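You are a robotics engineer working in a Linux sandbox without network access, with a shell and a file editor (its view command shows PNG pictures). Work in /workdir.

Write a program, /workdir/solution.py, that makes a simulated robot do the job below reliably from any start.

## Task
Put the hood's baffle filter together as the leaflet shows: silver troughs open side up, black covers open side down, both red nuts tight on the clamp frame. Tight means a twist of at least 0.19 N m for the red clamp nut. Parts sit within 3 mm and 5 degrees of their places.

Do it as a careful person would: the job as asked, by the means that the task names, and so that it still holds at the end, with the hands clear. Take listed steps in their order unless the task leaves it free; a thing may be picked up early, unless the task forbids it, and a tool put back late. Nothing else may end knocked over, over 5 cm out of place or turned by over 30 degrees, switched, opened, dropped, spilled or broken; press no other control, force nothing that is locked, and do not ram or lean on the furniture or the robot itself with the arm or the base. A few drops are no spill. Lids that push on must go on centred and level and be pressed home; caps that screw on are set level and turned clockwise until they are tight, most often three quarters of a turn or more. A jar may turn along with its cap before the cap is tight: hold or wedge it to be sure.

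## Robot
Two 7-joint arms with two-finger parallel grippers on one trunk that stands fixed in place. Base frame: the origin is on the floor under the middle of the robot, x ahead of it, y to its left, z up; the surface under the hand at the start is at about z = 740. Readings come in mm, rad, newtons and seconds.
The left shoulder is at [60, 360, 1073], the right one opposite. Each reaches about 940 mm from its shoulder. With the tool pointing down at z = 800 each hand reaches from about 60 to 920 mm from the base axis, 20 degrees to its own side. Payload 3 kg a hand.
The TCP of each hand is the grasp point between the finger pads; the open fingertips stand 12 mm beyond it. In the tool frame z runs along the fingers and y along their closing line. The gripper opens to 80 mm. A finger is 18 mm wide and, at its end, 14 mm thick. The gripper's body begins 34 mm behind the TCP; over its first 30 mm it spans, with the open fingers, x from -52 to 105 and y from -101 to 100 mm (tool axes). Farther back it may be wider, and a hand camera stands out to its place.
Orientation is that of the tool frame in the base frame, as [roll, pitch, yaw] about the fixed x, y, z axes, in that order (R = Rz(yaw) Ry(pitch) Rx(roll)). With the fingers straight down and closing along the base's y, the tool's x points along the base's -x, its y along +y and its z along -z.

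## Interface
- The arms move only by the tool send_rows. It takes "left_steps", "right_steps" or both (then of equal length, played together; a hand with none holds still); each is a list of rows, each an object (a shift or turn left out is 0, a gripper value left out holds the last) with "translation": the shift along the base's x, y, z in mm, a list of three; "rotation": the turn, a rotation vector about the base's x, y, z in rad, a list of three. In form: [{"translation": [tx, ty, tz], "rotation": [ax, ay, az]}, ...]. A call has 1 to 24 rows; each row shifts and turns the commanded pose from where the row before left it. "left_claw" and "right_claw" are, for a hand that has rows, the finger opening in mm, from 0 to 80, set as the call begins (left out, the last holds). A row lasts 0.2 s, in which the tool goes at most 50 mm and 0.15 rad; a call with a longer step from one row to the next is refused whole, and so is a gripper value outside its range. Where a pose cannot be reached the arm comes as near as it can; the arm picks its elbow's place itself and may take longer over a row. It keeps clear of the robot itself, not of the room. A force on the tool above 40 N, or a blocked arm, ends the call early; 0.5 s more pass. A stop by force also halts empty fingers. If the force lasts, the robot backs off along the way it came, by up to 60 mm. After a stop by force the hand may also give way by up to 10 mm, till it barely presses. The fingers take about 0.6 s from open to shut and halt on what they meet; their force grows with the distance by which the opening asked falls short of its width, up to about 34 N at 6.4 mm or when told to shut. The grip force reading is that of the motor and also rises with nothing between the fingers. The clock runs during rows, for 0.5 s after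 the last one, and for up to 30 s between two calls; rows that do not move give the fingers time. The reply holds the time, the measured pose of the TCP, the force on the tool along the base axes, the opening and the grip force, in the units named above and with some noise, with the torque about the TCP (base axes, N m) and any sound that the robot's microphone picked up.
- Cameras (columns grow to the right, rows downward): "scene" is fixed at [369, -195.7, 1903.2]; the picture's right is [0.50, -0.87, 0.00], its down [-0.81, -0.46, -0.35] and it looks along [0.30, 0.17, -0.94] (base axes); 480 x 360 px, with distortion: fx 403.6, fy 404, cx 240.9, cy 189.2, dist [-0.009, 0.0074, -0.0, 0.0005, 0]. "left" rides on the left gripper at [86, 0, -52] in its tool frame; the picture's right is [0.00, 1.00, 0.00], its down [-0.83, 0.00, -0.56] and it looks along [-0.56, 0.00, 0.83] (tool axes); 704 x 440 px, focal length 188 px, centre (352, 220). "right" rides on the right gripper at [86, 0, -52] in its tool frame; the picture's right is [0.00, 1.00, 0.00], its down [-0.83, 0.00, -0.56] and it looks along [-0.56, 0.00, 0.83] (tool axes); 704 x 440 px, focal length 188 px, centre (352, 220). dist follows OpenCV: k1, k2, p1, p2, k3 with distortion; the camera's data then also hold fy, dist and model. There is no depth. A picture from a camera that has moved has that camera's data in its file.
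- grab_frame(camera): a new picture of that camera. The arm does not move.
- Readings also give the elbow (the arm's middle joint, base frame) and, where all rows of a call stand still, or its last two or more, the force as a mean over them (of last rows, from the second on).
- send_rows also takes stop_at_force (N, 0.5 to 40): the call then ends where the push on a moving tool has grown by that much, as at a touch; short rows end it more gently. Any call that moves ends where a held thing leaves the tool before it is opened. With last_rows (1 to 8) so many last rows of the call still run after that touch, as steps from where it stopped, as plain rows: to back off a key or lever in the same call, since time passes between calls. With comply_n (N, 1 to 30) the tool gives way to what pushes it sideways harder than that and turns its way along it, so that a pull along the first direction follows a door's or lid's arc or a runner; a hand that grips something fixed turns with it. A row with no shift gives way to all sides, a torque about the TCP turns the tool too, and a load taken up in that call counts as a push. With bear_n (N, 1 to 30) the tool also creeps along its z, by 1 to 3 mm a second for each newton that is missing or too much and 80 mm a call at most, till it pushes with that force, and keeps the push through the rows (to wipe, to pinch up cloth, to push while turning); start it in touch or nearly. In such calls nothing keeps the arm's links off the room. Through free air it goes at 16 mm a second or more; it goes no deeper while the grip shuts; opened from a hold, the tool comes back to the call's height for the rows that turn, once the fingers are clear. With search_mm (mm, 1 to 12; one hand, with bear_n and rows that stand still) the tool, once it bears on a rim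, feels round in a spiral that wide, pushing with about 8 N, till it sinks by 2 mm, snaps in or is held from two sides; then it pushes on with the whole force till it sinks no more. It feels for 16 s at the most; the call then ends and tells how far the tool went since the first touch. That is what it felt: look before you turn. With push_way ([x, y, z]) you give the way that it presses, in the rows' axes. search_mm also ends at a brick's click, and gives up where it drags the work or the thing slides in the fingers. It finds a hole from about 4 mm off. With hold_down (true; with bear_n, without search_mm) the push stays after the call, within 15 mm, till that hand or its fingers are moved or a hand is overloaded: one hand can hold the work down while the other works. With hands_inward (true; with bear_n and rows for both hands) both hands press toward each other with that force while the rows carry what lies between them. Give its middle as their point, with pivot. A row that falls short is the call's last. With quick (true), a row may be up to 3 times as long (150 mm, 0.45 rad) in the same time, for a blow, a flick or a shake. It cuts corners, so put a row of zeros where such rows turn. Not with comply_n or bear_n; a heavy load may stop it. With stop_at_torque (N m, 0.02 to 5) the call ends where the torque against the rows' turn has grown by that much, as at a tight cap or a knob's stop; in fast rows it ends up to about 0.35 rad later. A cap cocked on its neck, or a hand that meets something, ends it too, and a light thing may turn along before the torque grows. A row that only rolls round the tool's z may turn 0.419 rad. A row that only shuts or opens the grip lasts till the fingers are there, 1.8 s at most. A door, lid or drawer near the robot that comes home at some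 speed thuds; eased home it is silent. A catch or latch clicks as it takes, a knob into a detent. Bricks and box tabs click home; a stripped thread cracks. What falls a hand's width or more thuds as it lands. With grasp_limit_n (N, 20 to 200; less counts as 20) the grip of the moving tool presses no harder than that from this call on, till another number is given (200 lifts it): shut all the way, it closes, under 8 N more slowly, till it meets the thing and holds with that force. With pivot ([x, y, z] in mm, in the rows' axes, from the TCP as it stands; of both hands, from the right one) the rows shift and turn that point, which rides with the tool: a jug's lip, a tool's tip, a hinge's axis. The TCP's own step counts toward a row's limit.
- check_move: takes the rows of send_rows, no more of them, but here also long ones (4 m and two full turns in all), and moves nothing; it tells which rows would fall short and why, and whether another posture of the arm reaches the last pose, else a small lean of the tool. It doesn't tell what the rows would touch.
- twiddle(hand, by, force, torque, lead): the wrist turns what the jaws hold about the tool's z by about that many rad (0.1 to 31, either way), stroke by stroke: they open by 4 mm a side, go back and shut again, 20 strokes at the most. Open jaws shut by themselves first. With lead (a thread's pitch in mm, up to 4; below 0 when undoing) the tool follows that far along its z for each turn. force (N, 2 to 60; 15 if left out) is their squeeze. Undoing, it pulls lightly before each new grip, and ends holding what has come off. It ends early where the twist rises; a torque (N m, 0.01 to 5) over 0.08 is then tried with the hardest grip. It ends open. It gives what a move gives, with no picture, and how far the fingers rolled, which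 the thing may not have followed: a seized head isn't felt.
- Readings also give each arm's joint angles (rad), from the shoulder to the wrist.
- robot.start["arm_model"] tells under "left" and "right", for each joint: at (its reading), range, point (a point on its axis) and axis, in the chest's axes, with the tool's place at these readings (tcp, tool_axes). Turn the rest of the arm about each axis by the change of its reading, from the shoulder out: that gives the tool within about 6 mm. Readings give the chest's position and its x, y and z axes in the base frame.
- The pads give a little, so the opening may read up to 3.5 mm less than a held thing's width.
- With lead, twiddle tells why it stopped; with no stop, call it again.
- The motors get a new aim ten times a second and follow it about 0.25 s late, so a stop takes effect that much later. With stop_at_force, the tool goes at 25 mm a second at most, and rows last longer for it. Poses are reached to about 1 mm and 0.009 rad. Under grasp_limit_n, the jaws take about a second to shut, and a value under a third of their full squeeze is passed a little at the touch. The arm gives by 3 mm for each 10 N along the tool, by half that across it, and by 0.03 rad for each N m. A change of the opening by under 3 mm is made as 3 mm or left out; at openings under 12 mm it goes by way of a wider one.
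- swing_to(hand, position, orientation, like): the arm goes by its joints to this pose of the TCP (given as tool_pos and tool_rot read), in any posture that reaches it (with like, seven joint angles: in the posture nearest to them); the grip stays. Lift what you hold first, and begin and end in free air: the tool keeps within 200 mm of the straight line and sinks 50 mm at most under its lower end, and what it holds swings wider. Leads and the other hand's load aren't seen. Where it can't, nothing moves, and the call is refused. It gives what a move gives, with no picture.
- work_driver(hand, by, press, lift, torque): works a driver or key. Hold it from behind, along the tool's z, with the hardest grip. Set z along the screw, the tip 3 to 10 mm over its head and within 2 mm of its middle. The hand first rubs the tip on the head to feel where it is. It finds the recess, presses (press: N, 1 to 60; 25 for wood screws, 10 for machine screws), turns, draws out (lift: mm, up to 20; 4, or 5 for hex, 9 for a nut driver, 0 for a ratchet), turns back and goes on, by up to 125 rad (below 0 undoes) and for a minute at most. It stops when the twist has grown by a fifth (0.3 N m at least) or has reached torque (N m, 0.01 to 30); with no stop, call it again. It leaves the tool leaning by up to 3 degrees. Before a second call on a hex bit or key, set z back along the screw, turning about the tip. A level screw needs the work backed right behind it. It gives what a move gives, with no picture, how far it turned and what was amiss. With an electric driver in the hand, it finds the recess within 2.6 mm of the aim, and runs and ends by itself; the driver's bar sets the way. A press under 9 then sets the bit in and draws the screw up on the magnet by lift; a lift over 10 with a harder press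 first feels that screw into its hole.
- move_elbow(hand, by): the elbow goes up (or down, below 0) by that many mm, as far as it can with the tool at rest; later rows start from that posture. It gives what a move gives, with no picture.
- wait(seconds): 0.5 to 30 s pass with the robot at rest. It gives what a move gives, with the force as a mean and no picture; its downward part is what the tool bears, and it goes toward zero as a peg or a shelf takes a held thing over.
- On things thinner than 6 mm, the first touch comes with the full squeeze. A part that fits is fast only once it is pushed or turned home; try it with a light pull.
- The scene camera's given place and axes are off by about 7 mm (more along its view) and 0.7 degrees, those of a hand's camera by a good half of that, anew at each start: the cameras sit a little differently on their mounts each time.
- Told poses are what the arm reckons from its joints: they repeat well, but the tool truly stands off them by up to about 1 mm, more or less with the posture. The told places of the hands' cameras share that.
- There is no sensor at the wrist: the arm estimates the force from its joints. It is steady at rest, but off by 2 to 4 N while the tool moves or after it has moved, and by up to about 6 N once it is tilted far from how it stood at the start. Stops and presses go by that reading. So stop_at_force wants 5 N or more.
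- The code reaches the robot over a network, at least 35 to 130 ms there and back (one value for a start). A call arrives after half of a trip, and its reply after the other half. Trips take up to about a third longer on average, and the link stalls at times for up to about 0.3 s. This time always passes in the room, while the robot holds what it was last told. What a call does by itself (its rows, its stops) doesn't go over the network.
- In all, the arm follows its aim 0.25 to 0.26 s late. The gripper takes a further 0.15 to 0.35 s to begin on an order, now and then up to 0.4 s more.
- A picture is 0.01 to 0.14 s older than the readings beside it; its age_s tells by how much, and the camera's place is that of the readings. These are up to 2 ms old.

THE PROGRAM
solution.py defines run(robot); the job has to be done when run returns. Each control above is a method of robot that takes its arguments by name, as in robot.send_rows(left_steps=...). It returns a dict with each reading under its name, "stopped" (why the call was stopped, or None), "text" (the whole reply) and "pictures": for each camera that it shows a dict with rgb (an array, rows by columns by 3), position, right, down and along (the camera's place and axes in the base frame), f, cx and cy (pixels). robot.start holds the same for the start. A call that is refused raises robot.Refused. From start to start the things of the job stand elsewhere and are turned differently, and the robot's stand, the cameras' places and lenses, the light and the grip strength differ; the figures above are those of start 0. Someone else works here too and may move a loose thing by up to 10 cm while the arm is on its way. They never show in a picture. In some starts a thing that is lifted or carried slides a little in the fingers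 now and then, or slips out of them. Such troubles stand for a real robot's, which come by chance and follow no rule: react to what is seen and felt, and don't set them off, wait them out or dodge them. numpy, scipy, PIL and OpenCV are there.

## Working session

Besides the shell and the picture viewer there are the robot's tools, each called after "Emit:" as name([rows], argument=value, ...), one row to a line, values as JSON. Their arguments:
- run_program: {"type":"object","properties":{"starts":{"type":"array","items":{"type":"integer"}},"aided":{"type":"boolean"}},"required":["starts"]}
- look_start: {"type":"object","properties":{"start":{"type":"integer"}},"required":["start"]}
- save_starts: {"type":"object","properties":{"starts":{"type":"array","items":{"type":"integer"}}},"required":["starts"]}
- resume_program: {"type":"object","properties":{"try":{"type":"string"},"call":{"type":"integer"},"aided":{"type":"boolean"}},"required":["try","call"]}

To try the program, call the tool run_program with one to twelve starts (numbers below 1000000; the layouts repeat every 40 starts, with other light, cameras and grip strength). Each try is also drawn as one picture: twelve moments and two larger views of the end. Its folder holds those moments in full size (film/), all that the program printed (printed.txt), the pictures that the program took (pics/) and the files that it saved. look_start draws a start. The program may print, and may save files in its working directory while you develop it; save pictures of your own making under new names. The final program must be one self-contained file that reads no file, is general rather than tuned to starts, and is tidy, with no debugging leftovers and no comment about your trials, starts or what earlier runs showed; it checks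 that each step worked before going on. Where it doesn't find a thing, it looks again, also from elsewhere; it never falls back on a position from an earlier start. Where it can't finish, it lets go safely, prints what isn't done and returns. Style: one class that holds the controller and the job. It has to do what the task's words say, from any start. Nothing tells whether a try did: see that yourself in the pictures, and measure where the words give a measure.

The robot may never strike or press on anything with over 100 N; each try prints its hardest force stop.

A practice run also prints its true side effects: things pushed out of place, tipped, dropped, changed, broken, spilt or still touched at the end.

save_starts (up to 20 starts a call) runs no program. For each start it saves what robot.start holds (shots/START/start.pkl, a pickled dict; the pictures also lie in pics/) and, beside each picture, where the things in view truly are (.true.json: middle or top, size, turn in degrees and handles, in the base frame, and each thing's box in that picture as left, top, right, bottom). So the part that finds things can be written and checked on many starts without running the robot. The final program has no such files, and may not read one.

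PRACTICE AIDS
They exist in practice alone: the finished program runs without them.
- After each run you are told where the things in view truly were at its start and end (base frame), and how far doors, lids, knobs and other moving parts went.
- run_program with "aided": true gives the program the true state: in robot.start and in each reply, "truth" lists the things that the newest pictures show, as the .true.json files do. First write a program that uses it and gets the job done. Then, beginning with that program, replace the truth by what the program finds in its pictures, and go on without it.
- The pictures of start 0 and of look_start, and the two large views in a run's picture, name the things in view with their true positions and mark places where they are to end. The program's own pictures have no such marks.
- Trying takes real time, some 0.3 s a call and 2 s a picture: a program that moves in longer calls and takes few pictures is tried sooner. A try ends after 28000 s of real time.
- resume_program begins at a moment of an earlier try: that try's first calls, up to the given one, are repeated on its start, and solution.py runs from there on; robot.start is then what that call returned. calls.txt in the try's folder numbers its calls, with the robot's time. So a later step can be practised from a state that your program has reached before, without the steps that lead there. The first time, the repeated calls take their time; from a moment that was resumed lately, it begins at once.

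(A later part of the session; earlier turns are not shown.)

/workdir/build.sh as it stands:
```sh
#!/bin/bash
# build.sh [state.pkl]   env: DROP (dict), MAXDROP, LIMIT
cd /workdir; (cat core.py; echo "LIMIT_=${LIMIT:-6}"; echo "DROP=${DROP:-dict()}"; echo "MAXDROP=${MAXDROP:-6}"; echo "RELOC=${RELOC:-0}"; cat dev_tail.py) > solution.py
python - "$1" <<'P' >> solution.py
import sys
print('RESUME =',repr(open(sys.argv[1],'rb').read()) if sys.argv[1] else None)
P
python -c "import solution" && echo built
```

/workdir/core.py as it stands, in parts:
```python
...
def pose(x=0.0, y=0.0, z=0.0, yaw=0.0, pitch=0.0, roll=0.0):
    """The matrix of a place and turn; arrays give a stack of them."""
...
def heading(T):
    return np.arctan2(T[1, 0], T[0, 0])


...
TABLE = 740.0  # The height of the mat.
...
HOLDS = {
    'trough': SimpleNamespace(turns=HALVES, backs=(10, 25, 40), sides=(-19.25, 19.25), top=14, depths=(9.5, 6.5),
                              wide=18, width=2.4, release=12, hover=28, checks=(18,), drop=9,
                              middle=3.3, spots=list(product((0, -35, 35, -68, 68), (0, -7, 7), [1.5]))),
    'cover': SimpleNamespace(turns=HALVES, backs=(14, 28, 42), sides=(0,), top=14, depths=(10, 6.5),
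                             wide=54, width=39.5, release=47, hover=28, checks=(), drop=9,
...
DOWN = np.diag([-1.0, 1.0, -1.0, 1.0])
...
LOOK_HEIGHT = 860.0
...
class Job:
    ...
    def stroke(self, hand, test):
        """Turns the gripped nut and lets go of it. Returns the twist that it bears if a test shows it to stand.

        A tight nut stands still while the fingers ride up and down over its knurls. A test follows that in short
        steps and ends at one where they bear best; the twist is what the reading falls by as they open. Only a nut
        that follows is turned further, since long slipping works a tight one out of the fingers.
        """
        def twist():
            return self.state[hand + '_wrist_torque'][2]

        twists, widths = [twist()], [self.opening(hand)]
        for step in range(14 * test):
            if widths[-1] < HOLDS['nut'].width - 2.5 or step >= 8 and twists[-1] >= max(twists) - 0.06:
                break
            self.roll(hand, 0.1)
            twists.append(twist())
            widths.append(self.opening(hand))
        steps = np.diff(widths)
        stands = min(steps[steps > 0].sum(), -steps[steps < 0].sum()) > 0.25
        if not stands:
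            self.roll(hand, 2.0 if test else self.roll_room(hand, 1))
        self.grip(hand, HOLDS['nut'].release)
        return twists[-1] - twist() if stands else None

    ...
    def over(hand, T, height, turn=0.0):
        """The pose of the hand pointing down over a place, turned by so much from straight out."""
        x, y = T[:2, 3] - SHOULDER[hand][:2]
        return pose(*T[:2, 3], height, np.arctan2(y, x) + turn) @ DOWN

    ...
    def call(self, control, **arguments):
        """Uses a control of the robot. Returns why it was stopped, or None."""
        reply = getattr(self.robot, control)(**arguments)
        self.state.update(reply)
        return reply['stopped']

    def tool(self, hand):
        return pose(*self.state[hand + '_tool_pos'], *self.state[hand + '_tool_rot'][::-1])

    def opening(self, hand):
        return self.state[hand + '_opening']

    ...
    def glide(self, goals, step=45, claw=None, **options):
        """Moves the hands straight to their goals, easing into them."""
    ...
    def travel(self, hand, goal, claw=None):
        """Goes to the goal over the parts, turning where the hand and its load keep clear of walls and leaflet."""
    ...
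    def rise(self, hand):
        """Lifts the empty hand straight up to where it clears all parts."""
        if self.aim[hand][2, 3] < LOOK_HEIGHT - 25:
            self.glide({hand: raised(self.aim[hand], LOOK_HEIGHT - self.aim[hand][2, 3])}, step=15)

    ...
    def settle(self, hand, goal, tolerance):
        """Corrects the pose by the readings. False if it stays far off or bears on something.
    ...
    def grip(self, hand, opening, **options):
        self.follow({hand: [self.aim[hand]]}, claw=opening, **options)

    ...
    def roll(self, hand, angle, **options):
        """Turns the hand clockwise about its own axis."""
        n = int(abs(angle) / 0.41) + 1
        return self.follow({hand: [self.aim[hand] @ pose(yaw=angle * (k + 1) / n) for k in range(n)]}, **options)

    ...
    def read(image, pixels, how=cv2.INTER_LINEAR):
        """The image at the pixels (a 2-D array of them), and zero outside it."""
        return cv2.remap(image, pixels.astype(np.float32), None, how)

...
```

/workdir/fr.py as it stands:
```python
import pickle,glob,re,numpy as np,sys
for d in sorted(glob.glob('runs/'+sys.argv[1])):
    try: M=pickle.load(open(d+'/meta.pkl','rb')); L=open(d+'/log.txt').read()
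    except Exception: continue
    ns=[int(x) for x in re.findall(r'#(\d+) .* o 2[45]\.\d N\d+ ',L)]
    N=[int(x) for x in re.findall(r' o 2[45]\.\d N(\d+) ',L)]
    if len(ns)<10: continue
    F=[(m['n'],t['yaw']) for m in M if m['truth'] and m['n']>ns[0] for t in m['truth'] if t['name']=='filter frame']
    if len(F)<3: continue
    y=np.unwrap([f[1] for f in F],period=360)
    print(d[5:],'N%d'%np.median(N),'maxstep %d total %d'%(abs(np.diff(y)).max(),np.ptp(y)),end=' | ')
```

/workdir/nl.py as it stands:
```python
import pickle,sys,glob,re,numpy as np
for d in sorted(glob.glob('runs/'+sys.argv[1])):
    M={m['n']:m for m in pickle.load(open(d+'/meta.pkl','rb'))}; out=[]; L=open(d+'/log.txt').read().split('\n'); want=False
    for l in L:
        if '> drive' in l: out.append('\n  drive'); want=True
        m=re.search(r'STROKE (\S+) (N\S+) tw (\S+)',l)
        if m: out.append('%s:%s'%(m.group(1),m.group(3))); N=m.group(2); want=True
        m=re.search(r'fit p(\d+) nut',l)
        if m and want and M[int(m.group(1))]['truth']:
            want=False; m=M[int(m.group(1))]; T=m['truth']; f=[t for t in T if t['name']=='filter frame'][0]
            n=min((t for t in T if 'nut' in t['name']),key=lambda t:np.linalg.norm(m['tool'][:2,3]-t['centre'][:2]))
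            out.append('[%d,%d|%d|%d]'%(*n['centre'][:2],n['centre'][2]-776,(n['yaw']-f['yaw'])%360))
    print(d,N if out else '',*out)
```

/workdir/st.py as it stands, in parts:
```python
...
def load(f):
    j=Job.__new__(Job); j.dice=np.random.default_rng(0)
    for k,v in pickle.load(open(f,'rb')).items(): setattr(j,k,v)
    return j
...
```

```bash
cd /workdir; python - <<'P'
s=open('core.py').read()
s=s.replace('''            return self.state[hand + '_wrist_torque'][2]

        twists, widths = [twist()], [self.opening(hand)]
        for step in range(14 * test):
            if widths[-1] < HOLDS['nut'].width - 2.5 or step >= 8 and twists[-1] >= max(twists) - 0.06:
''','''            return self.state[hand + '_wrist_torque'][2]

        def lost():
            return self.opening(hand) < HOLDS['nut'].width - 2.5

        twists, widths = [twist()], [self.opening(hand)]
        for step in range(14 * test):
            if lost() or step >= 8 and twists[-1] >= max(twists) - 0.06:
''')
s=s.replace('''        stands = min(steps[steps > 0].sum(), -steps[steps < 0].sum()) > 0.25
        if not stands:
''','''        stands = min(steps[steps > 0].sum(), -steps[steps < 0].sum()) > 0.25 and not lost()
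        if not (stands or lost()):
''')
open('core.py','w').write(s)
P
sed -n 572,600p core.py; LIMIT=12 ./build.sh
```

```text
    def stroke(self, hand, test):
        """Turns the gripped nut and lets go of it. Returns the twist that it bears if a test shows it to stand.

        A tight nut stands still while the fingers ride up and down over its knurls. A test follows that in short
        steps and ends at one where they bear best; the twist is what the reading falls by as they open. Only a nut
        that follows is turned further, since long slipping works a tight one out of the fingers.
        """
        def twist():
            return self.state[hand + '_wrist_torque'][2]

        def lost():
            return self.opening(hand) < HOLDS['nut'].width - 2.5

        twists, widths = [twist()], [self.opening(hand)]
        for step in range(14 * test):
            if lost() or step >= 8 and twists[-1] >= max(twists) - 0.06:
                break
            self.roll(hand, 0.1)
            twists.append(twist())
            widths.append(self.opening(hand))
        steps = np.diff(widths)
        stands = min(steps[steps > 0].sum(), -steps[steps < 0].sum()) > 0.25 and not lost()
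        if not (stands or lost()):
            self.roll(hand, 2.0 if test else self.roll_room(hand, 1))
        self.grip(hand, HOLDS['nut'].release)
        return twists[-1] - twist() if stands else None

    def set_down(self, goal):
        """Lays the held part on the mat."""
built
```

Emit:
run_program(starts=[204,110,113,115,122,123,124,125,126,127,128,129], aided=true)

```text
start 204: the program ran to its end; ended at 875 s after 624 calls; force stops 0; side effects: none; picture: runs/044_start204/film.png
truly, at the start (base frame, mm): filter frame middle [721.0, 88.0, 760.0], turned 92.0 degrees; silver trough middle [597.0, 330.0, 747.0], turned -70.0 degrees; silver trough middle [749.0, 328.0, 747.0], turned 0.0 degrees; silver trough middle [824.0, 330.0, 747.0], turned 10.0 degrees; silver trough middle [915.0, 288.0, 747.0], turned -1.0 degrees; black cover middle [787.0, 473.0, 747.0], turned -107.0 degrees; black cover middle [803.0, 602.0, 747.0], turned -116.0 degrees; black cover middle [526.0, -117.0, 747.0], turned 114.0 degrees; clamp frame middle [818.0, -193.0, 756.0], turned -98.0 degrees; red clamp nut middle [652.0, -90.0, 747.0], turned 177.0 degrees; red clamp nut middle [858.0, -435.0, 747.0], turned 167.0 degrees
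truly, at the end (base frame, mm): filter frame middle [720.0, 87.0, 760.0], turned 92.0 degrees; silver trough middle [722.0, 6.0, 751.0], turned -88.0 degrees; silver trough middle [721.0, 60.0, 751.0], turned -88.0 degrees; silver trough middle [718.0, 114.0, 751.0], turned 92.0 degrees; silver trough middle [717.0, 168.0, 751.0], turned 92.0 degrees; black cover middle [722.0, 33.0, 758.0], turned -88.0 degrees; black cover middle [720.0, 87.0, 758.0], turned -88.0 degrees; black cover middle [718.0, 141.0, 758.0], turned 92.0 degrees; clamp frame middle [719.0, 88.0, 781.0], turned -88.0 degrees; red clamp nut middle [723.0, -24.0, 776.0], turned 168.0 degrees; red clamp nut middle [716.0, 198.0, 776.0], turned 152.0 degrees
The filter is together and both nuts are tight.
t874 calls 624 elbow 470 drag#145 drag#239 down#312 down#483 UNSEATED#500

start 110: the program ran to its end; ended at 901 s after 600 calls; force stops 0; side effects: none; picture: runs/044_start110/film.png
truly, at the start (base frame, mm): filter frame middle [647.0, 123.0, 760.0], turned -176.0 degrees; silver trough middle [490.0, 392.0, 747.0], turned -51.0 degrees; silver trough middle [650.0, 344.0, 747.0], turned 4.0 degrees; silver trough middle [728.0, 374.0, 747.0], turned 6.0 degrees; silver trough middle [803.0, 378.0, 747.0], turned 3.0 degrees; black cover middle [663.0, 531.0, 747.0], turned 77.0 degrees; black cover middle [632.0, 676.0, 747.0], turned -101.0 degrees; black cover middle [458.0, -59.0, 747.0], turned -99.0 degrees; clamp frame middle [733.0, -161.0, 756.0], turned -92.0 degrees; red clamp nut middle [620.0, -359.0, 747.0], turned 29.0 degrees; red clamp nut middle [498.0, -149.0, 747.0], turned 41.0 degrees
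truly, at the end (base frame, mm): filter frame middle [617.0, 124.0, 760.0], turned -177.0 degrees; silver trough middle [698.0, 128.0, 751.0], turned -177.0 degrees; silver trough middle [644.0, 125.0, 751.0], turned 3.0 degrees; silver trough middle [590.0, 122.0, 751.0], turned 3.0 degrees; silver trough middle [536.0, 119.0, 751.0], turned -177.0 degrees; black cover middle [563.0, 120.0, 758.0], turned 3.0 degrees; black cover middle [617.0, 124.0, 758.0], turned -177.0 degrees; black cover middle [671.0, 127.0, 758.0], turned -177.0 degrees; clamp frame middle [618.0, 124.0, 781.0], turned -177.0 degrees; red clamp nut middle [506.0, 118.0, 776.0], turned 39.0 degrees; red clamp nut middle [728.0, 130.0, 776.0], turned 28.0 degrees
The filter is together and both nuts are tight.
t900 calls 600 elbow 475 shift#38 drag#152 missed#194 no_approach#209 no_pick#209 drag#269

start 113: the program ran to its end; ended at 925 s after 654 calls; force stops 0; side effects: none; picture: runs/044_start113/film.png
truly, at the start (base frame, mm): filter frame middle [689.0, -83.0, 760.0], turned -3.0 degrees; silver trough middle [420.0, 133.0, 747.0], turned -147.0 degrees; silver trough middle [614.0, 181.0, 747.0], turned 19.0 degrees; silver trough middle [707.0, 187.0, 747.0], turned 2.0 degrees; silver trough middle [802.0, 202.0, 747.0], turned 159.0 degrees; black cover middle [673.0, 361.0, 747.0], turned -91.0 degrees; black cover middle [622.0, 435.0, 747.0], turned -100.0 degrees; black cover middle [568.0, -303.0, 747.0], turned -10.0 degrees; clamp frame middle [771.0, -430.0, 756.0], turned 5.0 degrees; red clamp nut middle [424.0, -120.0, 747.0], turned -150.0 degrees; red clamp nut middle [461.0, -388.0, 747.0], turned 35.0 degrees
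truly, at the end (base frame, mm): filter frame middle [660.0, -83.0, 760.0], turned -3.0 degrees; silver trough middle [687.0, -84.0, 751.0], turned 177.0 degrees; silver trough middle [741.0, -88.0, 751.0], turned -3.0 degrees; silver trough middle [633.0, -82.0, 751.0], turned -3.0 degrees; silver trough middle [579.0, -78.0, 751.0], turned -3.0 degrees; black cover middle [606.0, -80.0, 758.0], turned 177.0 degrees; black cover middle [660.0, -83.0, 758.0], turned 177.0 degrees; black cover middle [714.0, -86.0, 758.0], turned -3.0 degrees; clamp frame middle [660.0, -83.0, 781.0], turned -3.0 degrees; red clamp nut middle [770.0, -89.0, 776.0], turned 164.0 degrees; red clamp nut middle [549.0, -77.0, 776.0], turned 3.0 degrees
The filter is together and both nuts are tight.
t925 calls 654 elbow 386 shift#38

start 115: the program ran to its end; ended at 973 s after 672 calls; force stops 0; side effects: none; picture: runs/044_start115/film.png
truly, at the start (base frame, mm): filter frame middle [682.0, 147.0, 760.0], turned 173.0 degrees; silver trough middle [506.0, 388.0, 747.0], turned -42.0 degrees; silver trough middle [640.0, 413.0, 747.0], turned -7.0 degrees; silver trough middle [707.0, 408.0, 747.0], turned 1.0 degrees; silver trough middle [798.0, 413.0, 747.0], turned -1.0 degrees; black cover middle [632.0, 559.0, 747.0], turned 90.0 degrees; black cover middle [569.0, 655.0, 747.0], turned -82.0 degrees; black cover middle [496.0, -359.0, 747.0], turned -87.0 degrees; clamp frame middle [650.0, -141.0, 756.0], turned -95.0 degrees; red clamp nut middle [798.0, -225.0, 747.0], turned -36.0 degrees; red clamp nut middle [478.0, -78.0, 747.0], turned 167.0 degrees; baffle filter leaflet middle [943.0, 239.0, 873.0], turned -88.0 degrees
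truly, at the end (base frame, mm): filter frame middle [634.0, 133.0, 760.0], turned 173.0 degrees; silver trough middle [715.0, 123.0, 751.0], turned 173.0 degrees; silver trough middle [661.0, 130.0, 751.0], turned 173.0 degrees; silver trough middle [608.0, 136.0, 751.0], turned 173.0 degrees; silver trough middle [554.0, 143.0, 751.0], turned 173.0 degrees; black cover middle [688.0, 127.0, 758.0], turned -7.0 degrees; black cover middle [634.0, 133.0, 758.0], turned 173.0 degrees; black cover middle [581.0, 140.0, 758.0], turned -7.0 degrees; clamp frame middle [633.0, 133.0, 781.0], turned -7.0 degrees; red clamp nut middle [524.0, 146.0, 776.0], turned -42.0 degrees; red clamp nut middle [745.0, 120.0, 776.0], turned 146.0 degrees
The filter is together and both nuts are tight.
t973 calls 672 elbow 463 shift#43 missed#69 no_approach#87 no_pick#87 drag#181 left_the#203 RECOVER#210 drag#307

start 122: the program ran to its end; ended at 889 s after 657 calls; force stops 0; side effects: none; picture: runs/044_start122/film.png
truly, at the start (base frame, mm): filter frame middle [549.0, 78.0, 760.0], turned 6.0 degrees; silver trough middle [549.0, 368.0, 747.0], turned -153.0 degrees; silver trough middle [778.0, 350.0, 747.0], turned 19.0 degrees; silver trough middle [756.0, 98.0, 747.0], turned 5.0 degrees; silver trough middle [899.0, 345.0, 747.0], turned 0.0 degrees; black cover middle [717.0, 624.0, 747.0], turned 68.0 degrees; black cover middle [704.0, 497.0, 747.0], turned -93.0 degrees; black cover middle [500.0, -120.0, 747.0], turned -78.0 degrees; clamp frame middle [784.0, -194.0, 756.0], turned -90.0 degrees; red clamp nut middle [640.0, -446.0, 747.0], turned -84.0 degrees; red clamp nut middle [731.0, -410.0, 747.0], turned -66.0 degrees
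truly, at the end (base frame, mm): filter frame middle [549.0, 78.0, 760.0], turned 5.0 degrees; silver trough middle [576.0, 81.0, 751.0], turned -175.0 degrees; silver trough middle [523.0, 76.0, 751.0], turned 5.0 degrees; silver trough middle [630.0, 85.0, 751.0], turned 5.0 degrees; silver trough middle [468.0, 72.0, 751.0], turned -175.0 degrees; black cover middle [549.0, 78.0, 758.0], turned 5.0 degrees; black cover middle [495.0, 74.0, 758.0], turned -175.0 degrees; black cover middle [604.0, 83.0, 758.0], turned -175.0 degrees; clamp frame middle [550.0, 78.0, 781.0], turned -175.0 degrees; red clamp nut middle [439.0, 69.0, 776.0], turned -64.0 degrees; red clamp nut middle [660.0, 88.0, 776.0], turned -75.0 degrees
The filter is together and both nuts are tight.
t889 calls 657 elbow 465 drag#131 drag#252

start 123: the program ran to its end; ended at 1040 s after 711 calls; force stops 0; side effects: none; picture: runs/044_start123/film.png
truly, at the start (base frame, mm): filter frame middle [754.0, 149.0, 760.0], turned -169.0 degrees; silver trough middle [488.0, 293.0, 747.0], turned -85.0 degrees; silver trough middle [498.0, 74.0, 747.0], turned 33.0 degrees; silver trough middle [741.0, 372.0, 747.0], turned -38.0 degrees; silver trough middle [935.0, 470.0, 747.0], turned -72.0 degrees; black cover middle [469.0, 491.0, 747.0], turned 85.0 degrees; black cover middle [687.0, 573.0, 747.0], turned -78.0 degrees; black cover middle [510.0, -204.0, 747.0], turned -84.0 degrees; clamp frame middle [768.0, -129.0, 756.0], turned -90.0 degrees; red clamp nut middle [497.0, -115.0, 747.0], turned 126.0 degrees; red clamp nut middle [608.0, -317.0, 747.0], turned -114.0 degrees
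truly, at the end (base frame, mm): filter frame middle [691.0, 149.0, 760.0], turned -169.0 degrees; silver trough middle [717.0, 154.0, 751.0], turned -169.0 degrees; silver trough middle [771.0, 163.0, 751.0], turned 11.0 degrees; silver trough middle [665.0, 144.0, 751.0], turned -169.0 degrees; silver trough middle [612.0, 134.0, 751.0], turned -169.0 degrees; black cover middle [638.0, 139.0, 758.0], turned 10.0 degrees; black cover middle [744.0, 159.0, 758.0], turned -169.0 degrees; black cover middle [691.0, 149.0, 758.0], turned -169.0 degrees; clamp frame middle [690.0, 149.0, 781.0], turned 11.0 degrees; red clamp nut middle [800.0, 169.0, 776.0], turned 118.0 degrees; red clamp nut middle [582.0, 129.0, 776.0], turned -119.0 degrees
The filter is together and both nuts are tight.
t1040 calls 711 elbow 417 shift#43 no_approach#129 no_pick#129 down#291 left_the#292 RECOVER#293 UNSEATED#307 left_the#319 RECOVER#320 UNSEATED#343

start 124: the program ran to its end; ended at 962 s after 689 calls; force stops 0; side effects: none; picture: runs/044_start124/film.png
truly, at the start (base frame, mm): filter frame middle [721.0, 88.0, 760.0], turned 92.0 degrees; silver trough middle [597.0, 330.0, 747.0], turned -70.0 degrees; silver trough middle [749.0, 328.0, 747.0], turned 0.0 degrees; silver trough middle [824.0, 329.0, 747.0], turned 10.0 degrees; silver trough middle [915.0, 288.0, 747.0], turned -1.0 degrees; black cover middle [787.0, 473.0, 747.0], turned -107.0 degrees; black cover middle [803.0, 601.0, 747.0], turned -116.0 degrees; black cover middle [526.0, -117.0, 747.0], turned 114.0 degrees; clamp frame middle [818.0, -193.0, 756.0], turned -98.0 degrees; red clamp nut middle [652.0, -91.0, 747.0], turned 176.0 degrees; red clamp nut middle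 [858.0, -435.0, 747.0], turned 167.0 degrees
truly, at the end (base frame, mm): filter frame middle [721.0, 87.0, 760.0], turned 92.0 degrees; silver trough middle [724.0, 6.0, 751.0], turned -88.0 degrees; silver trough middle [722.0, 60.0, 751.0], turned -88.0 degrees; silver trough middle [720.0, 115.0, 751.0], turned -88.0 degrees; silver trough middle [718.0, 168.0, 751.0], turned 92.0 degrees; black cover middle [723.0, 34.0, 758.0], turned -88.0 degrees; black cover middle [721.0, 88.0, 758.0], turned -88.0 degrees; black cover middle [719.0, 141.0, 758.0], turned 92.0 degrees; clamp frame middle [721.0, 88.0, 781.0], turned -88.0 degrees; red clamp nut middle [724.0, -24.0, 776.0], turned 164.0 degrees; red clamp nut middle [717.0, 198.0, 776.0], turned 147.0 degrees
The filter is together and both nuts are tight.
t962 calls 689 elbow 464 missed#42 no_approach#55 no_pick#55 drag#143 no_approach#145 drag#145 drag#244 down#296 down#475 UNSEATED#492

start 125: the program ran to its end; ended at 880 s after 649 calls; force stops 0; side effects: none; picture: runs/044_start125/film.png
truly, at the start (base frame, mm): filter frame middle [632.0, -70.0, 760.0], turned -12.0 degrees; silver trough middle [529.0, 136.0, 747.0], turned -89.0 degrees; silver trough middle [681.0, 157.0, 747.0], turned -12.0 degrees; silver trough middle [783.0, 181.0, 747.0], turned 4.0 degrees; silver trough middle [864.0, 107.0, 747.0], turned 14.0 degrees; black cover middle [646.0, 311.0, 747.0], turned -105.0 degrees; black cover middle [761.0, 445.0, 747.0], turned -92.0 degrees; black cover middle [648.0, -575.0, 747.0], turned -71.0 degrees; clamp frame middle [787.0, -366.0, 756.0], turned -83.0 degrees; red clamp nut middle [432.0, -154.0, 747.0], turned 49.0 degrees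; red clamp nut middle [577.0, -319.0, 747.0], turned -106.0 degrees
truly, at the end (base frame, mm): filter frame middle [631.0, -70.0, 760.0], turned -13.0 degrees; silver trough middle [710.0, -88.0, 751.0], turned 167.0 degrees; silver trough middle [657.0, -76.0, 751.0], turned -13.0 degrees; silver trough middle [605.0, -64.0, 751.0], turned -13.0 degrees; silver trough middle [552.0, -52.0, 751.0], turned -13.0 degrees; black cover middle [684.0, -82.0, 758.0], turned 167.0 degrees; black cover middle [631.0, -70.0, 758.0], turned 167.0 degrees; black cover middle [579.0, -57.0, 758.0], turned -13.0 degrees; clamp frame middle [632.0, -70.0, 781.0], turned -12.0 degrees; red clamp nut middle [739.0, -94.0, 776.0], turned -17.0 degrees; red clamp nut middle [523.0, -45.0, 776.0], turned -113.0 degrees
The filter is together and both nuts are tight.
t880 calls 649 elbow 411 drag#131 down#150 drag#252

start 126: the program ran to its end; ended at 970 s after 691 calls; force stops 0; side effects: none; picture: runs/044_start126/film.png
truly, at the start (base frame, mm): filter frame middle [659.0, -18.0, 760.0], turned -96.0 degrees; silver trough middle [434.0, 55.0, 747.0], turned -158.0 degrees; silver trough middle [648.0, 260.0, 747.0], turned -5.0 degrees; silver trough middle [737.0, 218.0, 747.0], turned 16.0 degrees; silver trough middle [824.0, 230.0, 747.0], turned 0.0 degrees; black cover middle [528.0, 359.0, 747.0], turned 34.0 degrees; black cover middle [888.0, 456.0, 747.0], turned -178.0 degrees; black cover middle [522.0, -265.0, 747.0], turned -123.0 degrees; clamp frame middle [739.0, -306.0, 756.0], turned -88.0 degrees; red clamp nut middle [534.0, -374.0, 747.0], turned 83.0 degrees; red clamp nut middle [630.0, -521.0, 747.0], turned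 99.0 degrees
truly, at the end (base frame, mm): filter frame middle [658.0, -18.0, 760.0], turned -97.0 degrees; silver trough middle [667.0, 62.0, 751.0], turned -96.0 degrees; silver trough middle [655.0, -45.0, 751.0], turned 84.0 degrees; silver trough middle [661.0, 9.0, 751.0], turned 84.0 degrees; silver trough middle [649.0, -99.0, 751.0], turned -96.0 degrees; black cover middle [652.0, -72.0, 758.0], turned 83.0 degrees; black cover middle [658.0, -18.0, 758.0], turned 84.0 degrees; black cover middle [664.0, 35.0, 758.0], turned -96.0 degrees; clamp frame middle [657.0, -18.0, 781.0], turned 83.0 degrees; red clamp nut middle [670.0, 92.0, 776.0], turned 84.0 degrees; red clamp nut middle [645.0, -128.0, 776.0], turned 100.0 degrees
The filter is together and both nuts are tight.
t970 calls 691 elbow 392 no_approach#74 no_pick#74 RECOVER#145 down#146 drag#279 no_approach#293 no_pick#293 RECOVER#314 down#315

start 127: the program ran to its end; ended at 829 s after 616 calls; force stops 0; side effects: none; picture: runs/044_start127/film.png
truly, at the start (base frame, mm): filter frame middle [698.0, -14.0, 760.0], turned 102.0 degrees; silver trough middle [473.0, 236.0, 747.0], turned 159.0 degrees; silver trough middle [590.0, 237.0, 747.0], turned 169.0 degrees; silver trough middle [688.0, 235.0, 747.0], turned 5.0 degrees; silver trough middle [908.0, 304.0, 747.0], turned 145.0 degrees; black cover middle [684.0, 356.0, 747.0], turned -89.0 degrees; black cover middle [537.0, 450.0, 747.0], turned -98.0 degrees; black cover middle [445.0, -403.0, 747.0], turned 127.0 degrees; clamp frame middle [734.0, -294.0, 756.0], turned -90.0 degrees; red clamp nut middle [665.0, -462.0, 747.0], turned 78.0 degrees; red clamp nut middle [462.0, -218.0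, 747.0], turned 76.0 degrees; baffle filter leaflet middle [955.0, -44.0, 873.0], turned -89.0 degrees
truly, at the end (base frame, mm): filter frame middle [698.0, -15.0, 760.0], turned 102.0 degrees; silver trough middle [715.0, -94.0, 751.0], turned 102.0 degrees; silver trough middle [704.0, -41.0, 751.0], turned 102.0 degrees; silver trough middle [694.0, 12.0, 751.0], turned -78.0 degrees; silver trough middle [683.0, 64.0, 751.0], turned 102.0 degrees; black cover middle [710.0, -68.0, 758.0], turned -78.0 degrees; black cover middle [688.0, 38.0, 758.0], turned -78.0 degrees; black cover middle [699.0, -15.0, 758.0], turned 102.0 degrees; clamp frame middle [699.0, -15.0, 781.0], turned -78.0 degrees; red clamp nut middle [676.0, 94.0, 776.0], turned 72.0 degrees; red clamp nut middle [721.0, -123.0, 776.0], turned 25.0 degrees
The filter is together and both nuts are tight.
t828 calls 616 elbow 388 missed#103 no_approach#117 no_pick#117 drag#144 down#164

start 128: the program ran to its end; ended at 1144 s after 831 calls; force stops 0; side effects: none; picture: runs/044_start128/film.png
truly, at the start (base frame, mm): filter frame middle [702.0, 94.0, 760.0], turned -180.0 degrees; silver trough middle [619.0, 339.0, 747.0], turned -21.0 degrees; silver trough middle [442.0, 363.0, 747.0], turned 147.0 degrees; silver trough middle [717.0, 326.0, 747.0], turned -4.0 degrees; silver trough middle [799.0, 339.0, 747.0], turned -8.0 degrees; black cover middle [663.0, 491.0, 747.0], turned -83.0 degrees; black cover middle [704.0, 575.0, 747.0], turned 80.0 degrees; black cover middle [442.0, -11.0, 747.0], turned -156.0 degrees; clamp frame middle [734.0, -194.0, 756.0], turned -90.0 degrees; red clamp nut middle [479.0, -323.0, 747.0], turned 38.0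 degrees; red clamp nut middle [529.0, -338.0, 747.0], turned -80.0 degrees
truly, at the end (base frame, mm): filter frame middle [639.0, 94.0, 760.0], turned 180.0 degrees; silver trough middle [720.0, 93.0, 751.0], turned 180.0 degrees; silver trough middle [612.0, 94.0, 751.0], turned 0.0 degrees; silver trough middle [666.0, 93.0, 751.0], turned 0.0 degrees; silver trough middle [558.0, 94.0, 751.0], turned 180.0 degrees; black cover middle [585.0, 93.0, 758.0], turned 180.0 degrees; black cover middle [639.0, 93.0, 758.0], turned 0.0 degrees; black cover middle [693.0, 93.0, 758.0], turned 180.0 degrees; clamp frame middle [640.0, 94.0, 781.0], turned 180.0 degrees; red clamp nut middle [528.0, 94.0, 776.0], turned 40.0 degrees; red clamp nut middle [750.0, 94.0, 776.0], turned -118.0 degrees
The filter is together and both nuts are tight.
t1144 calls 831 elbow 471 shift#38 left_the#115 RECOVER#116 UNSEATED#128 drag#196 missed#200 no_approach#213 drag#213 drag#364 left_the#386 RECOVER#387 UNSEATED#410 no_pick#410 down#490 UNSEATED#507

start 129: the program ran to its end; ended at 983 s after 712 calls; force stops 0; side effects: none; picture: runs/044_start129/film.png
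truly, at the start (base frame, mm): filter frame middle [707.0, -22.0, 760.0], turned -88.0 degrees; silver trough middle [497.0, 166.0, 747.0], turned 31.0 degrees; silver trough middle [614.0, 227.0, 747.0], turned 5.0 degrees; silver trough middle [693.0, 231.0, 747.0], turned -8.0 degrees; silver trough middle [820.0, 207.0, 747.0], turned -2.0 degrees; black cover middle [795.0, 371.0, 747.0], turned -94.0 degrees; black cover middle [495.0, 457.0, 747.0], turned 70.0 degrees; black cover middle [516.0, -264.0, 747.0], turned -163.0 degrees; clamp frame middle [734.0, -294.0, 756.0], turned -90.0 degrees; red clamp nut middle [677.0, -531.0, 747.0], turned -157.0 degrees; red clamp nut middle [726.0, -499.0, 747.0], turned 161.0 degrees
truly, at the end (base frame, mm): filter frame middle [707.0, -22.0, 760.0], turned -89.0 degrees; silver trough middle [709.0, -103.0, 751.0], turned 91.0 degrees; silver trough middle [708.0, -49.0, 751.0], turned 91.0 degrees; silver trough middle [707.0, 5.0, 751.0], turned 91.0 degrees; silver trough middle [705.0, 59.0, 751.0], turned 91.0 degrees; black cover middle [706.0, 32.0, 758.0], turned -89.0 degrees; black cover middle [707.0, -22.0, 758.0], turned -89.0 degrees; black cover middle [708.0, -76.0, 758.0], turned -89.0 degrees; clamp frame middle [707.0, -23.0, 781.0], turned -89.0 degrees; red clamp nut middle [705.0, 89.0, 776.0], turned 171.0 degrees; red clamp nut middle [709.0, -133.0, 776.0], turned 165.0 degrees
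The filter is together and both nuts are tight.
t983 calls 712 elbow 377 drag#148 no_press_home#286 missed#312 no_approach#326 no_pick#326 down#557 UNSEATED#573
```

```bash
cd /workdir; python nl.py '044*' | sed 's/0:- \[[^]]*\] //g; s/\[[-0-9]*,[-0-9]*|/[/g' | cut -c1-260; python fr.py '044*'
```

```text
runs/044_start110 N24 
  drive [5|53] 1:- [0|230] 1:0.32 [0|208] 1:0.33 [0|206] 1:0.30 [0|205] 
  drive [6|157] 1:- [0|5] 1:- [0|221] 1:0.32 [0|219] 1:0.26 [0|217] 1:0.48 [0|216]
runs/044_start113 N25 
  drive [6|108] 1:- [1|191] 1:- [0|356] 1:- [0|175] 1:0.11 [0|172] 1:0.30 [0|170] 1:0.43 [0|169] 1:0.45 [0|167] 
  drive [6|308] 1:- [0|205] 1:-0.02 [0|124] 1:- [0|12] 1:0.22 [0|8] 1:0.33 [0|7] 1:0.33 [0|6]
runs/044_start115 N27 
  drive [5|190] 1:- [0|12] 1:0.43 [0|335] 1:0.22 [0|334] 1:0.38 [0|332] 
  drive [6|103] 1:- [1|201] 1:- [0|150] 1:0.32 [0|148] 1:0.22 [0|146] 1:0.26 [0|145]
runs/044_start122 N24 
  drive [6|216] 1:- [1|329] 1:- [0|145] 1:- [0|309] 1:0.24 [0|285] 1:0.31 [0|284] 1:0.18 [0|283] 1:0.10 [0|282] 1:0.22 [0|280] 
  drive [6|211] 1:- [0|142] 1:- [0|329] 1:- [0|294] 1:0.21 [0|293] 1:0.28 [0|292] 1:0.29 [0|291]
runs/044_start123 N26 
  drive [5|127] 1:- [0|291] 1:0.24 [0|290] 1:0.28 [0|289] 1:0.19 [0|288] 1:0.30 [0|287] 
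  drive [6|2] 1:- [1|130] 1:- [0|293] 1:- [0|98] 1:0.17 [0|56] 1:0.25 [0|54] 1:0.21 [0|52] 1:0.17 [0|51] 1:0.28 [0|50]
runs/044_start124 N23 
  drive [5|277] 1:- [0|76] 1:0.35 [0|75] 1:0.37 [0|73] 1:0.18 [0|73] 1:0.26 [0|72] 
  drive [5|277] 1:- [1|70] 1:- [0|237] 1:- [0|63] 1:0.18 [0|61] 1:0.30 [0|60] 1:0.29 [0|59] 1:0.04 [0|57] 1:0.20 [0|56] 1:0.40 [0|55]
runs/044_start125 N26 
  drive [6|320] 1:- [2|13] 1:- [0|268] 1:- [0|102] 1:- [0|4] 1:0.51 [0|2] 1:0.06 [0|359] 1:0.28 [0|357] 1:0.32 [0|356] 
  drive [6|179] 1:- [1|31] 1:- [0|278] 1:0.38 [0|263] 1:0.30 [0|261] 1:0.39 [0|260]
runs/044_start126 N22 
  drive [6|106] 1:- [0|259] 1:- [0|185] 1:0.39 [0|184] 1:0.20 [0|182] 1:0.21 [0|181] 1:0.26 [0|180] 
  drive [6|115] 1:- [0|359] 1:- [0|203] 1:0.34 [0|200] 1:0.24 [0|198] 1:0.22 [0|197]
runs/044_start127 N25 
  drive [6|216] 1:- [2|311] 1:- [1|211] 1:- [0|50] 1:- [0|287] 1:0.23 [0|285] 1:0.30 [0|284] 1:0.35 [0|283] 
  drive [6|265] 1:- [1|350] 1:- [0|155] 1:- [0|336] 1:0.27 [0|333] 1:0.28 [0|331] 1:0.35 [0|330]
runs/044_start128 N27 
  drive [5|303] 1:- [0|90] 1:0.11 [0|68] 1:0.24 [0|67] 1:0.19 [0|65] 1:0.38 [0|63] 1:0.36 [0|62] 
  drive [6|169] 1:0.11 [0|228] 1:0.17 [0|226] 1:0.37 [0|224] 1:0.32 [0|223] 1:0.15 [0|221] 1:0.30 [0|220]
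runs/044_start129 N25 
  drive [6|178] 1:- [2|260] 1:- [0|137] 1:- [0|331] 1:- [0|260] 1:0.26 [0|258] 1:0.36 [0|257] 1:0.18 [0|256] 1:0.36 [0|254] 
  drive [5|120] 1:- [1|262] 1:- [0|265] 1:0.26 [0|263] 1:0.32 [0|262] 1:0.17 [0|261] 1:0.36 [0|260]
runs/044_start204 N24 
  drive [5|277] 1:- [0|79] 1:0.38 [0|77] 1:0.42 [0|76] 1:0.31 [0|76] 
  drive [5|278] 1:- [0|151] 1:- [0|63] 1:0.28 [0|62] 1:0.26 [0|61] 1:0.33 [0|60]
044_start110 N25 maxstep 1 total 1 | 044_start113 N25 maxstep 0 total 0 | 044_start115 N26 maxstep 1 total 1 | 044_start122 N24 maxstep 1 total 1 | 044_start123 N26 maxstep 0 total 0 | 044_start124 N23 maxstep 0 total 0 | 044_start125 N27 maxstep 1 total 1 | 044_start126 N22 maxstep 1 total 1 | 044_start127 N25 maxstep 0 total 0 | 044_start128 N27 maxstep 0 total 0 | 044_start129 N25 maxstep 1 total 1 | 044_start204 N24 maxstep 0 total 0 | 
```

```bash
cd /workdir; tail -2 runs/044_start126/calls.txt; cat > probe_tail.py <<'P'

import pickle
def run(robot):
    j=Job(robot); rec=[]
    def truth(hand):
        j.call('grab_frame',camera=hand); T=j.state['truth']
        f=[t for t in T if t['name']=='filter frame'][0]; return f,[t for t in T if 'nut' in t['name']]
    j.mat=SimpleNamespace(left=800,right=-600,near=300,back=1150); j.leaflet=pose(1100,0,TABLE)
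    hand='left'; j.active=hand
    j.glide({hand:pose(600,100,950)@DOWN},claw=37)
    f,nuts=truth(hand)
    for k,n in enumerate(sorted(nuts,key=lambda n:-n['centre'][1])):
        P=pose(*n['centre'][:2],TABLE+28)
        j.travel(hand,j.over(hand,P,LOOK_HEIGHT),claw=37); j.glide({hand:j.over(hand,P,TABLE+70)})
        def ang():
            f,ns=truth(hand); m=min(ns,key=lambda t:norm(np.array(t['centre'][:2])-P[:2,3])); return m['yaw']-f['yaw'],m['centre'],f['yaw']
        j.roll(hand,1.0)
        j.settle(hand,pose(*P[:2,3],TABLE+45.5,heading(j.tool(hand)@DOWN))@DOWN,0.7)
        a0=ang(); print('end state',a0)
        def log(tag): rec.append((k,tag,heading(j.tool(hand)@DOWN),j.state[hand+'_wrist_torque'][2],j.opening(hand),j.state[hand+'_grip_force']))
        j.grip(hand,0,grasp_limit_n=200); log('grip'); rec.append((k,'truth',a0))
        for rep in range(6):
            for i in range(16):
                j.roll(hand,-0.1); log('back')
                if i%4==3: rec.append((k,'truth',ang()))
            for i in range(16):
                j.roll(hand,0.1); log('on')
                if i%4==3: rec.append((k,'truth',ang()))
        j.grip(hand,37); j.rise(hand)
    pickle.dump(rec,open('rec.pkl','wb'))
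P
cat core.py probe_tail.py > solution.py; python -c "import solution"
```

```text
690 965.6 s send_rows
691 970.2 s send_rows
```

Emit:
resume_program(try="044_start126", call=691, aided=true)

```text
start 126: the program ran to its end; ended at 1308 s after 499 calls; force stops 0; side effects: none; picture: runs/045_start126/film.png
truly, at the start (base frame, mm): filter frame middle [659.0, -18.0, 760.0], turned -96.0 degrees; silver trough middle [434.0, 55.0, 747.0], turned -158.0 degrees; silver trough middle [648.0, 260.0, 747.0], turned -5.0 degrees; silver trough middle [737.0, 218.0, 747.0], turned 16.0 degrees; silver trough middle [824.0, 230.0, 747.0], turned 0.0 degrees; black cover middle [528.0, 359.0, 747.0], turned 34.0 degrees; black cover middle [888.0, 456.0, 747.0], turned -178.0 degrees; black cover middle [522.0, -265.0, 747.0], turned -123.0 degrees; clamp frame middle [739.0, -306.0, 756.0], turned -88.0 degrees; red clamp nut middle [534.0, -374.0, 747.0], turned 83.0 degrees; red clamp nut middle [630.0, -521.0, 747.0], turned 99.0 degrees
truly, at the end (base frame, mm): filter frame middle [657.0, -18.0, 760.0], turned -96.0 degrees; silver trough middle [655.0, -44.0, 751.0], turned 84.0 degrees; silver trough middle [649.0, -98.0, 751.0], turned -96.0 degrees; black cover middle [652.0, -71.0, 758.0], turned 84.0 degrees; black cover middle [658.0, -18.0, 758.0], turned 84.0 degrees; clamp frame middle [657.0, -18.0, 781.0], turned 84.0 degrees; red clamp nut middle [645.0, -128.0, 776.0], turned 108.0 degrees; baffle filter leaflet middle [968.0, -14.0, 873.0], turned -90.0 degrees
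end state (181.0, [670.0, 92.0, 776.0], -97.0)
end state (196.0, [645.0, -128.0, 776.0], -96.0)
```

```bash
cd /workdir; python - <<'P'
import pickle,numpy as np
R=pickle.load(open('runs/045_start126/rec.pkl','rb'))
for k in (0,1):
    r=[x for x in R if x[0]==k]
    print('nut',k,'grip',r[0][4:], 'a0',r[1][2][0])
    a0=r[1][2][0]
    print(' truth',[round((x[2][0]-a0+180)%360-180) for x in r if x[1]=='truth'])
    B=np.array([x[3] for x in r if x[1]=='back']).reshape(6,16); O=np.array([x[3] for x in r if x[1]=='on']).reshape(6,16)
    print(' back',B.mean(0).round(2)); print(' on  ',O.mean(0).round(2)); print(' sd',O.std(0).mean().round(2))
    print(' open',np.array([x[4] for x in r if x[1]=='back']).reshape(6,16)[0],np.array([x[4] for x in r if x[1]=='on']).reshape(6,16)[0])
    print(' first back',B[0])
P
```

```text
nut 0 grip (24.7, 22.2) a0 181.0
 truth [0, 1, 11, 35, 58, 35, 15, 5, 4, 20, 43, 66, 89, 67, 43, 21, 4, 20, 43, 66, 89, 66, 44, 21, 4, 21, 43, 67, 89, 67, 44, 21, 4, 21, 43, 66, 89, 67, 44, 22, 4, 20, 43, 66, 89, 67, 44, 21, 4]
 back [-0.4  -0.37 -0.36 -0.29 -0.15 -0.21 -0.19 -0.19 -0.19 -0.22 -0.16 -0.14
 -0.24 -0.18 -0.15 -0.21]
 on   [-0.19 -0.13 -0.22 -0.16 -0.2  -0.25 -0.15 -0.11 -0.13 -0.1  -0.1  -0.05
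  0.    0.01  0.12  0.05]
 sd 0.09
 open [24.8 25.2 25.4 25.  24.8 24.8 24.8 24.7 24.7 24.7 24.7 24.7 24.7 24.7
 24.7 24.7] [24.7 24.7 24.7 24.7 24.7 24.7 24.7 24.7 24.7 24.7 25.  25.4 25.4 25.
 24.8 24.8]
 first back [-0.39 -0.33 -0.42 -0.12 -0.2  -0.4  -0.48 -0.27 -0.36 -0.15 -0.29 -0.22
 -0.39 -0.28 -0.04 -0.19]
nut 1 grip (24.8, 21.8) a0 196.0
 truth [0, 18, 41, 64, 87, 64, 41, 19, 3, 18, 42, 65, 88, 65, 42, 20, 4, 19, 42, 65, 88, 65, 42, 20, 4, 19, 42, 65, 88, 65, 42, 20, 5, 19, 42, 65, 88, 66, 42, 20, 5, 19, 42, 65, 88, 66, 43, 20, 8]
 back [-0.26 -0.5  -0.3  -0.23 -0.13 -0.2  -0.2  -0.2  -0.16 -0.18 -0.12 -0.15
 -0.13 -0.14 -0.2  -0.12]
 on   [-0.16 -0.19 -0.19 -0.23 -0.25 -0.17 -0.12 -0.13 -0.15 -0.15 -0.07  0.07
  0.07  0.04  0.1   0.11]
 sd 0.08
 open [24.8 24.7 24.7 24.7 24.7 24.7 24.7 24.7 24.7 24.7 24.7 24.7 24.7 24.7
 24.7 24.7] [24.7 24.7 24.7 24.7 24.7 24.7 24.7 24.7 24.7 24.7 24.7 24.7 24.8 24.7
 24.8 25. ]
 first back [-0.33 -0.54 -0.33 -0.1  -0.34 -0.15 -0.08 -0.2   0.   -0.23 -0.11 -0.24
 -0.3  -0.09 -0.26 -0.3 ]
```

```bash
cd /workdir; cp core.py core_046.py; cp core.py solution.py; python -c "import solution; print('ok')"; awk 'length>120' solution.py | wc -l; grep -n "open(\|truth\|pickle\|imwrite" solution.py; python -m pyflakes solution.py 2>&1 | head
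```

```text
ok
0
python3.13: No module named pyflakes
```

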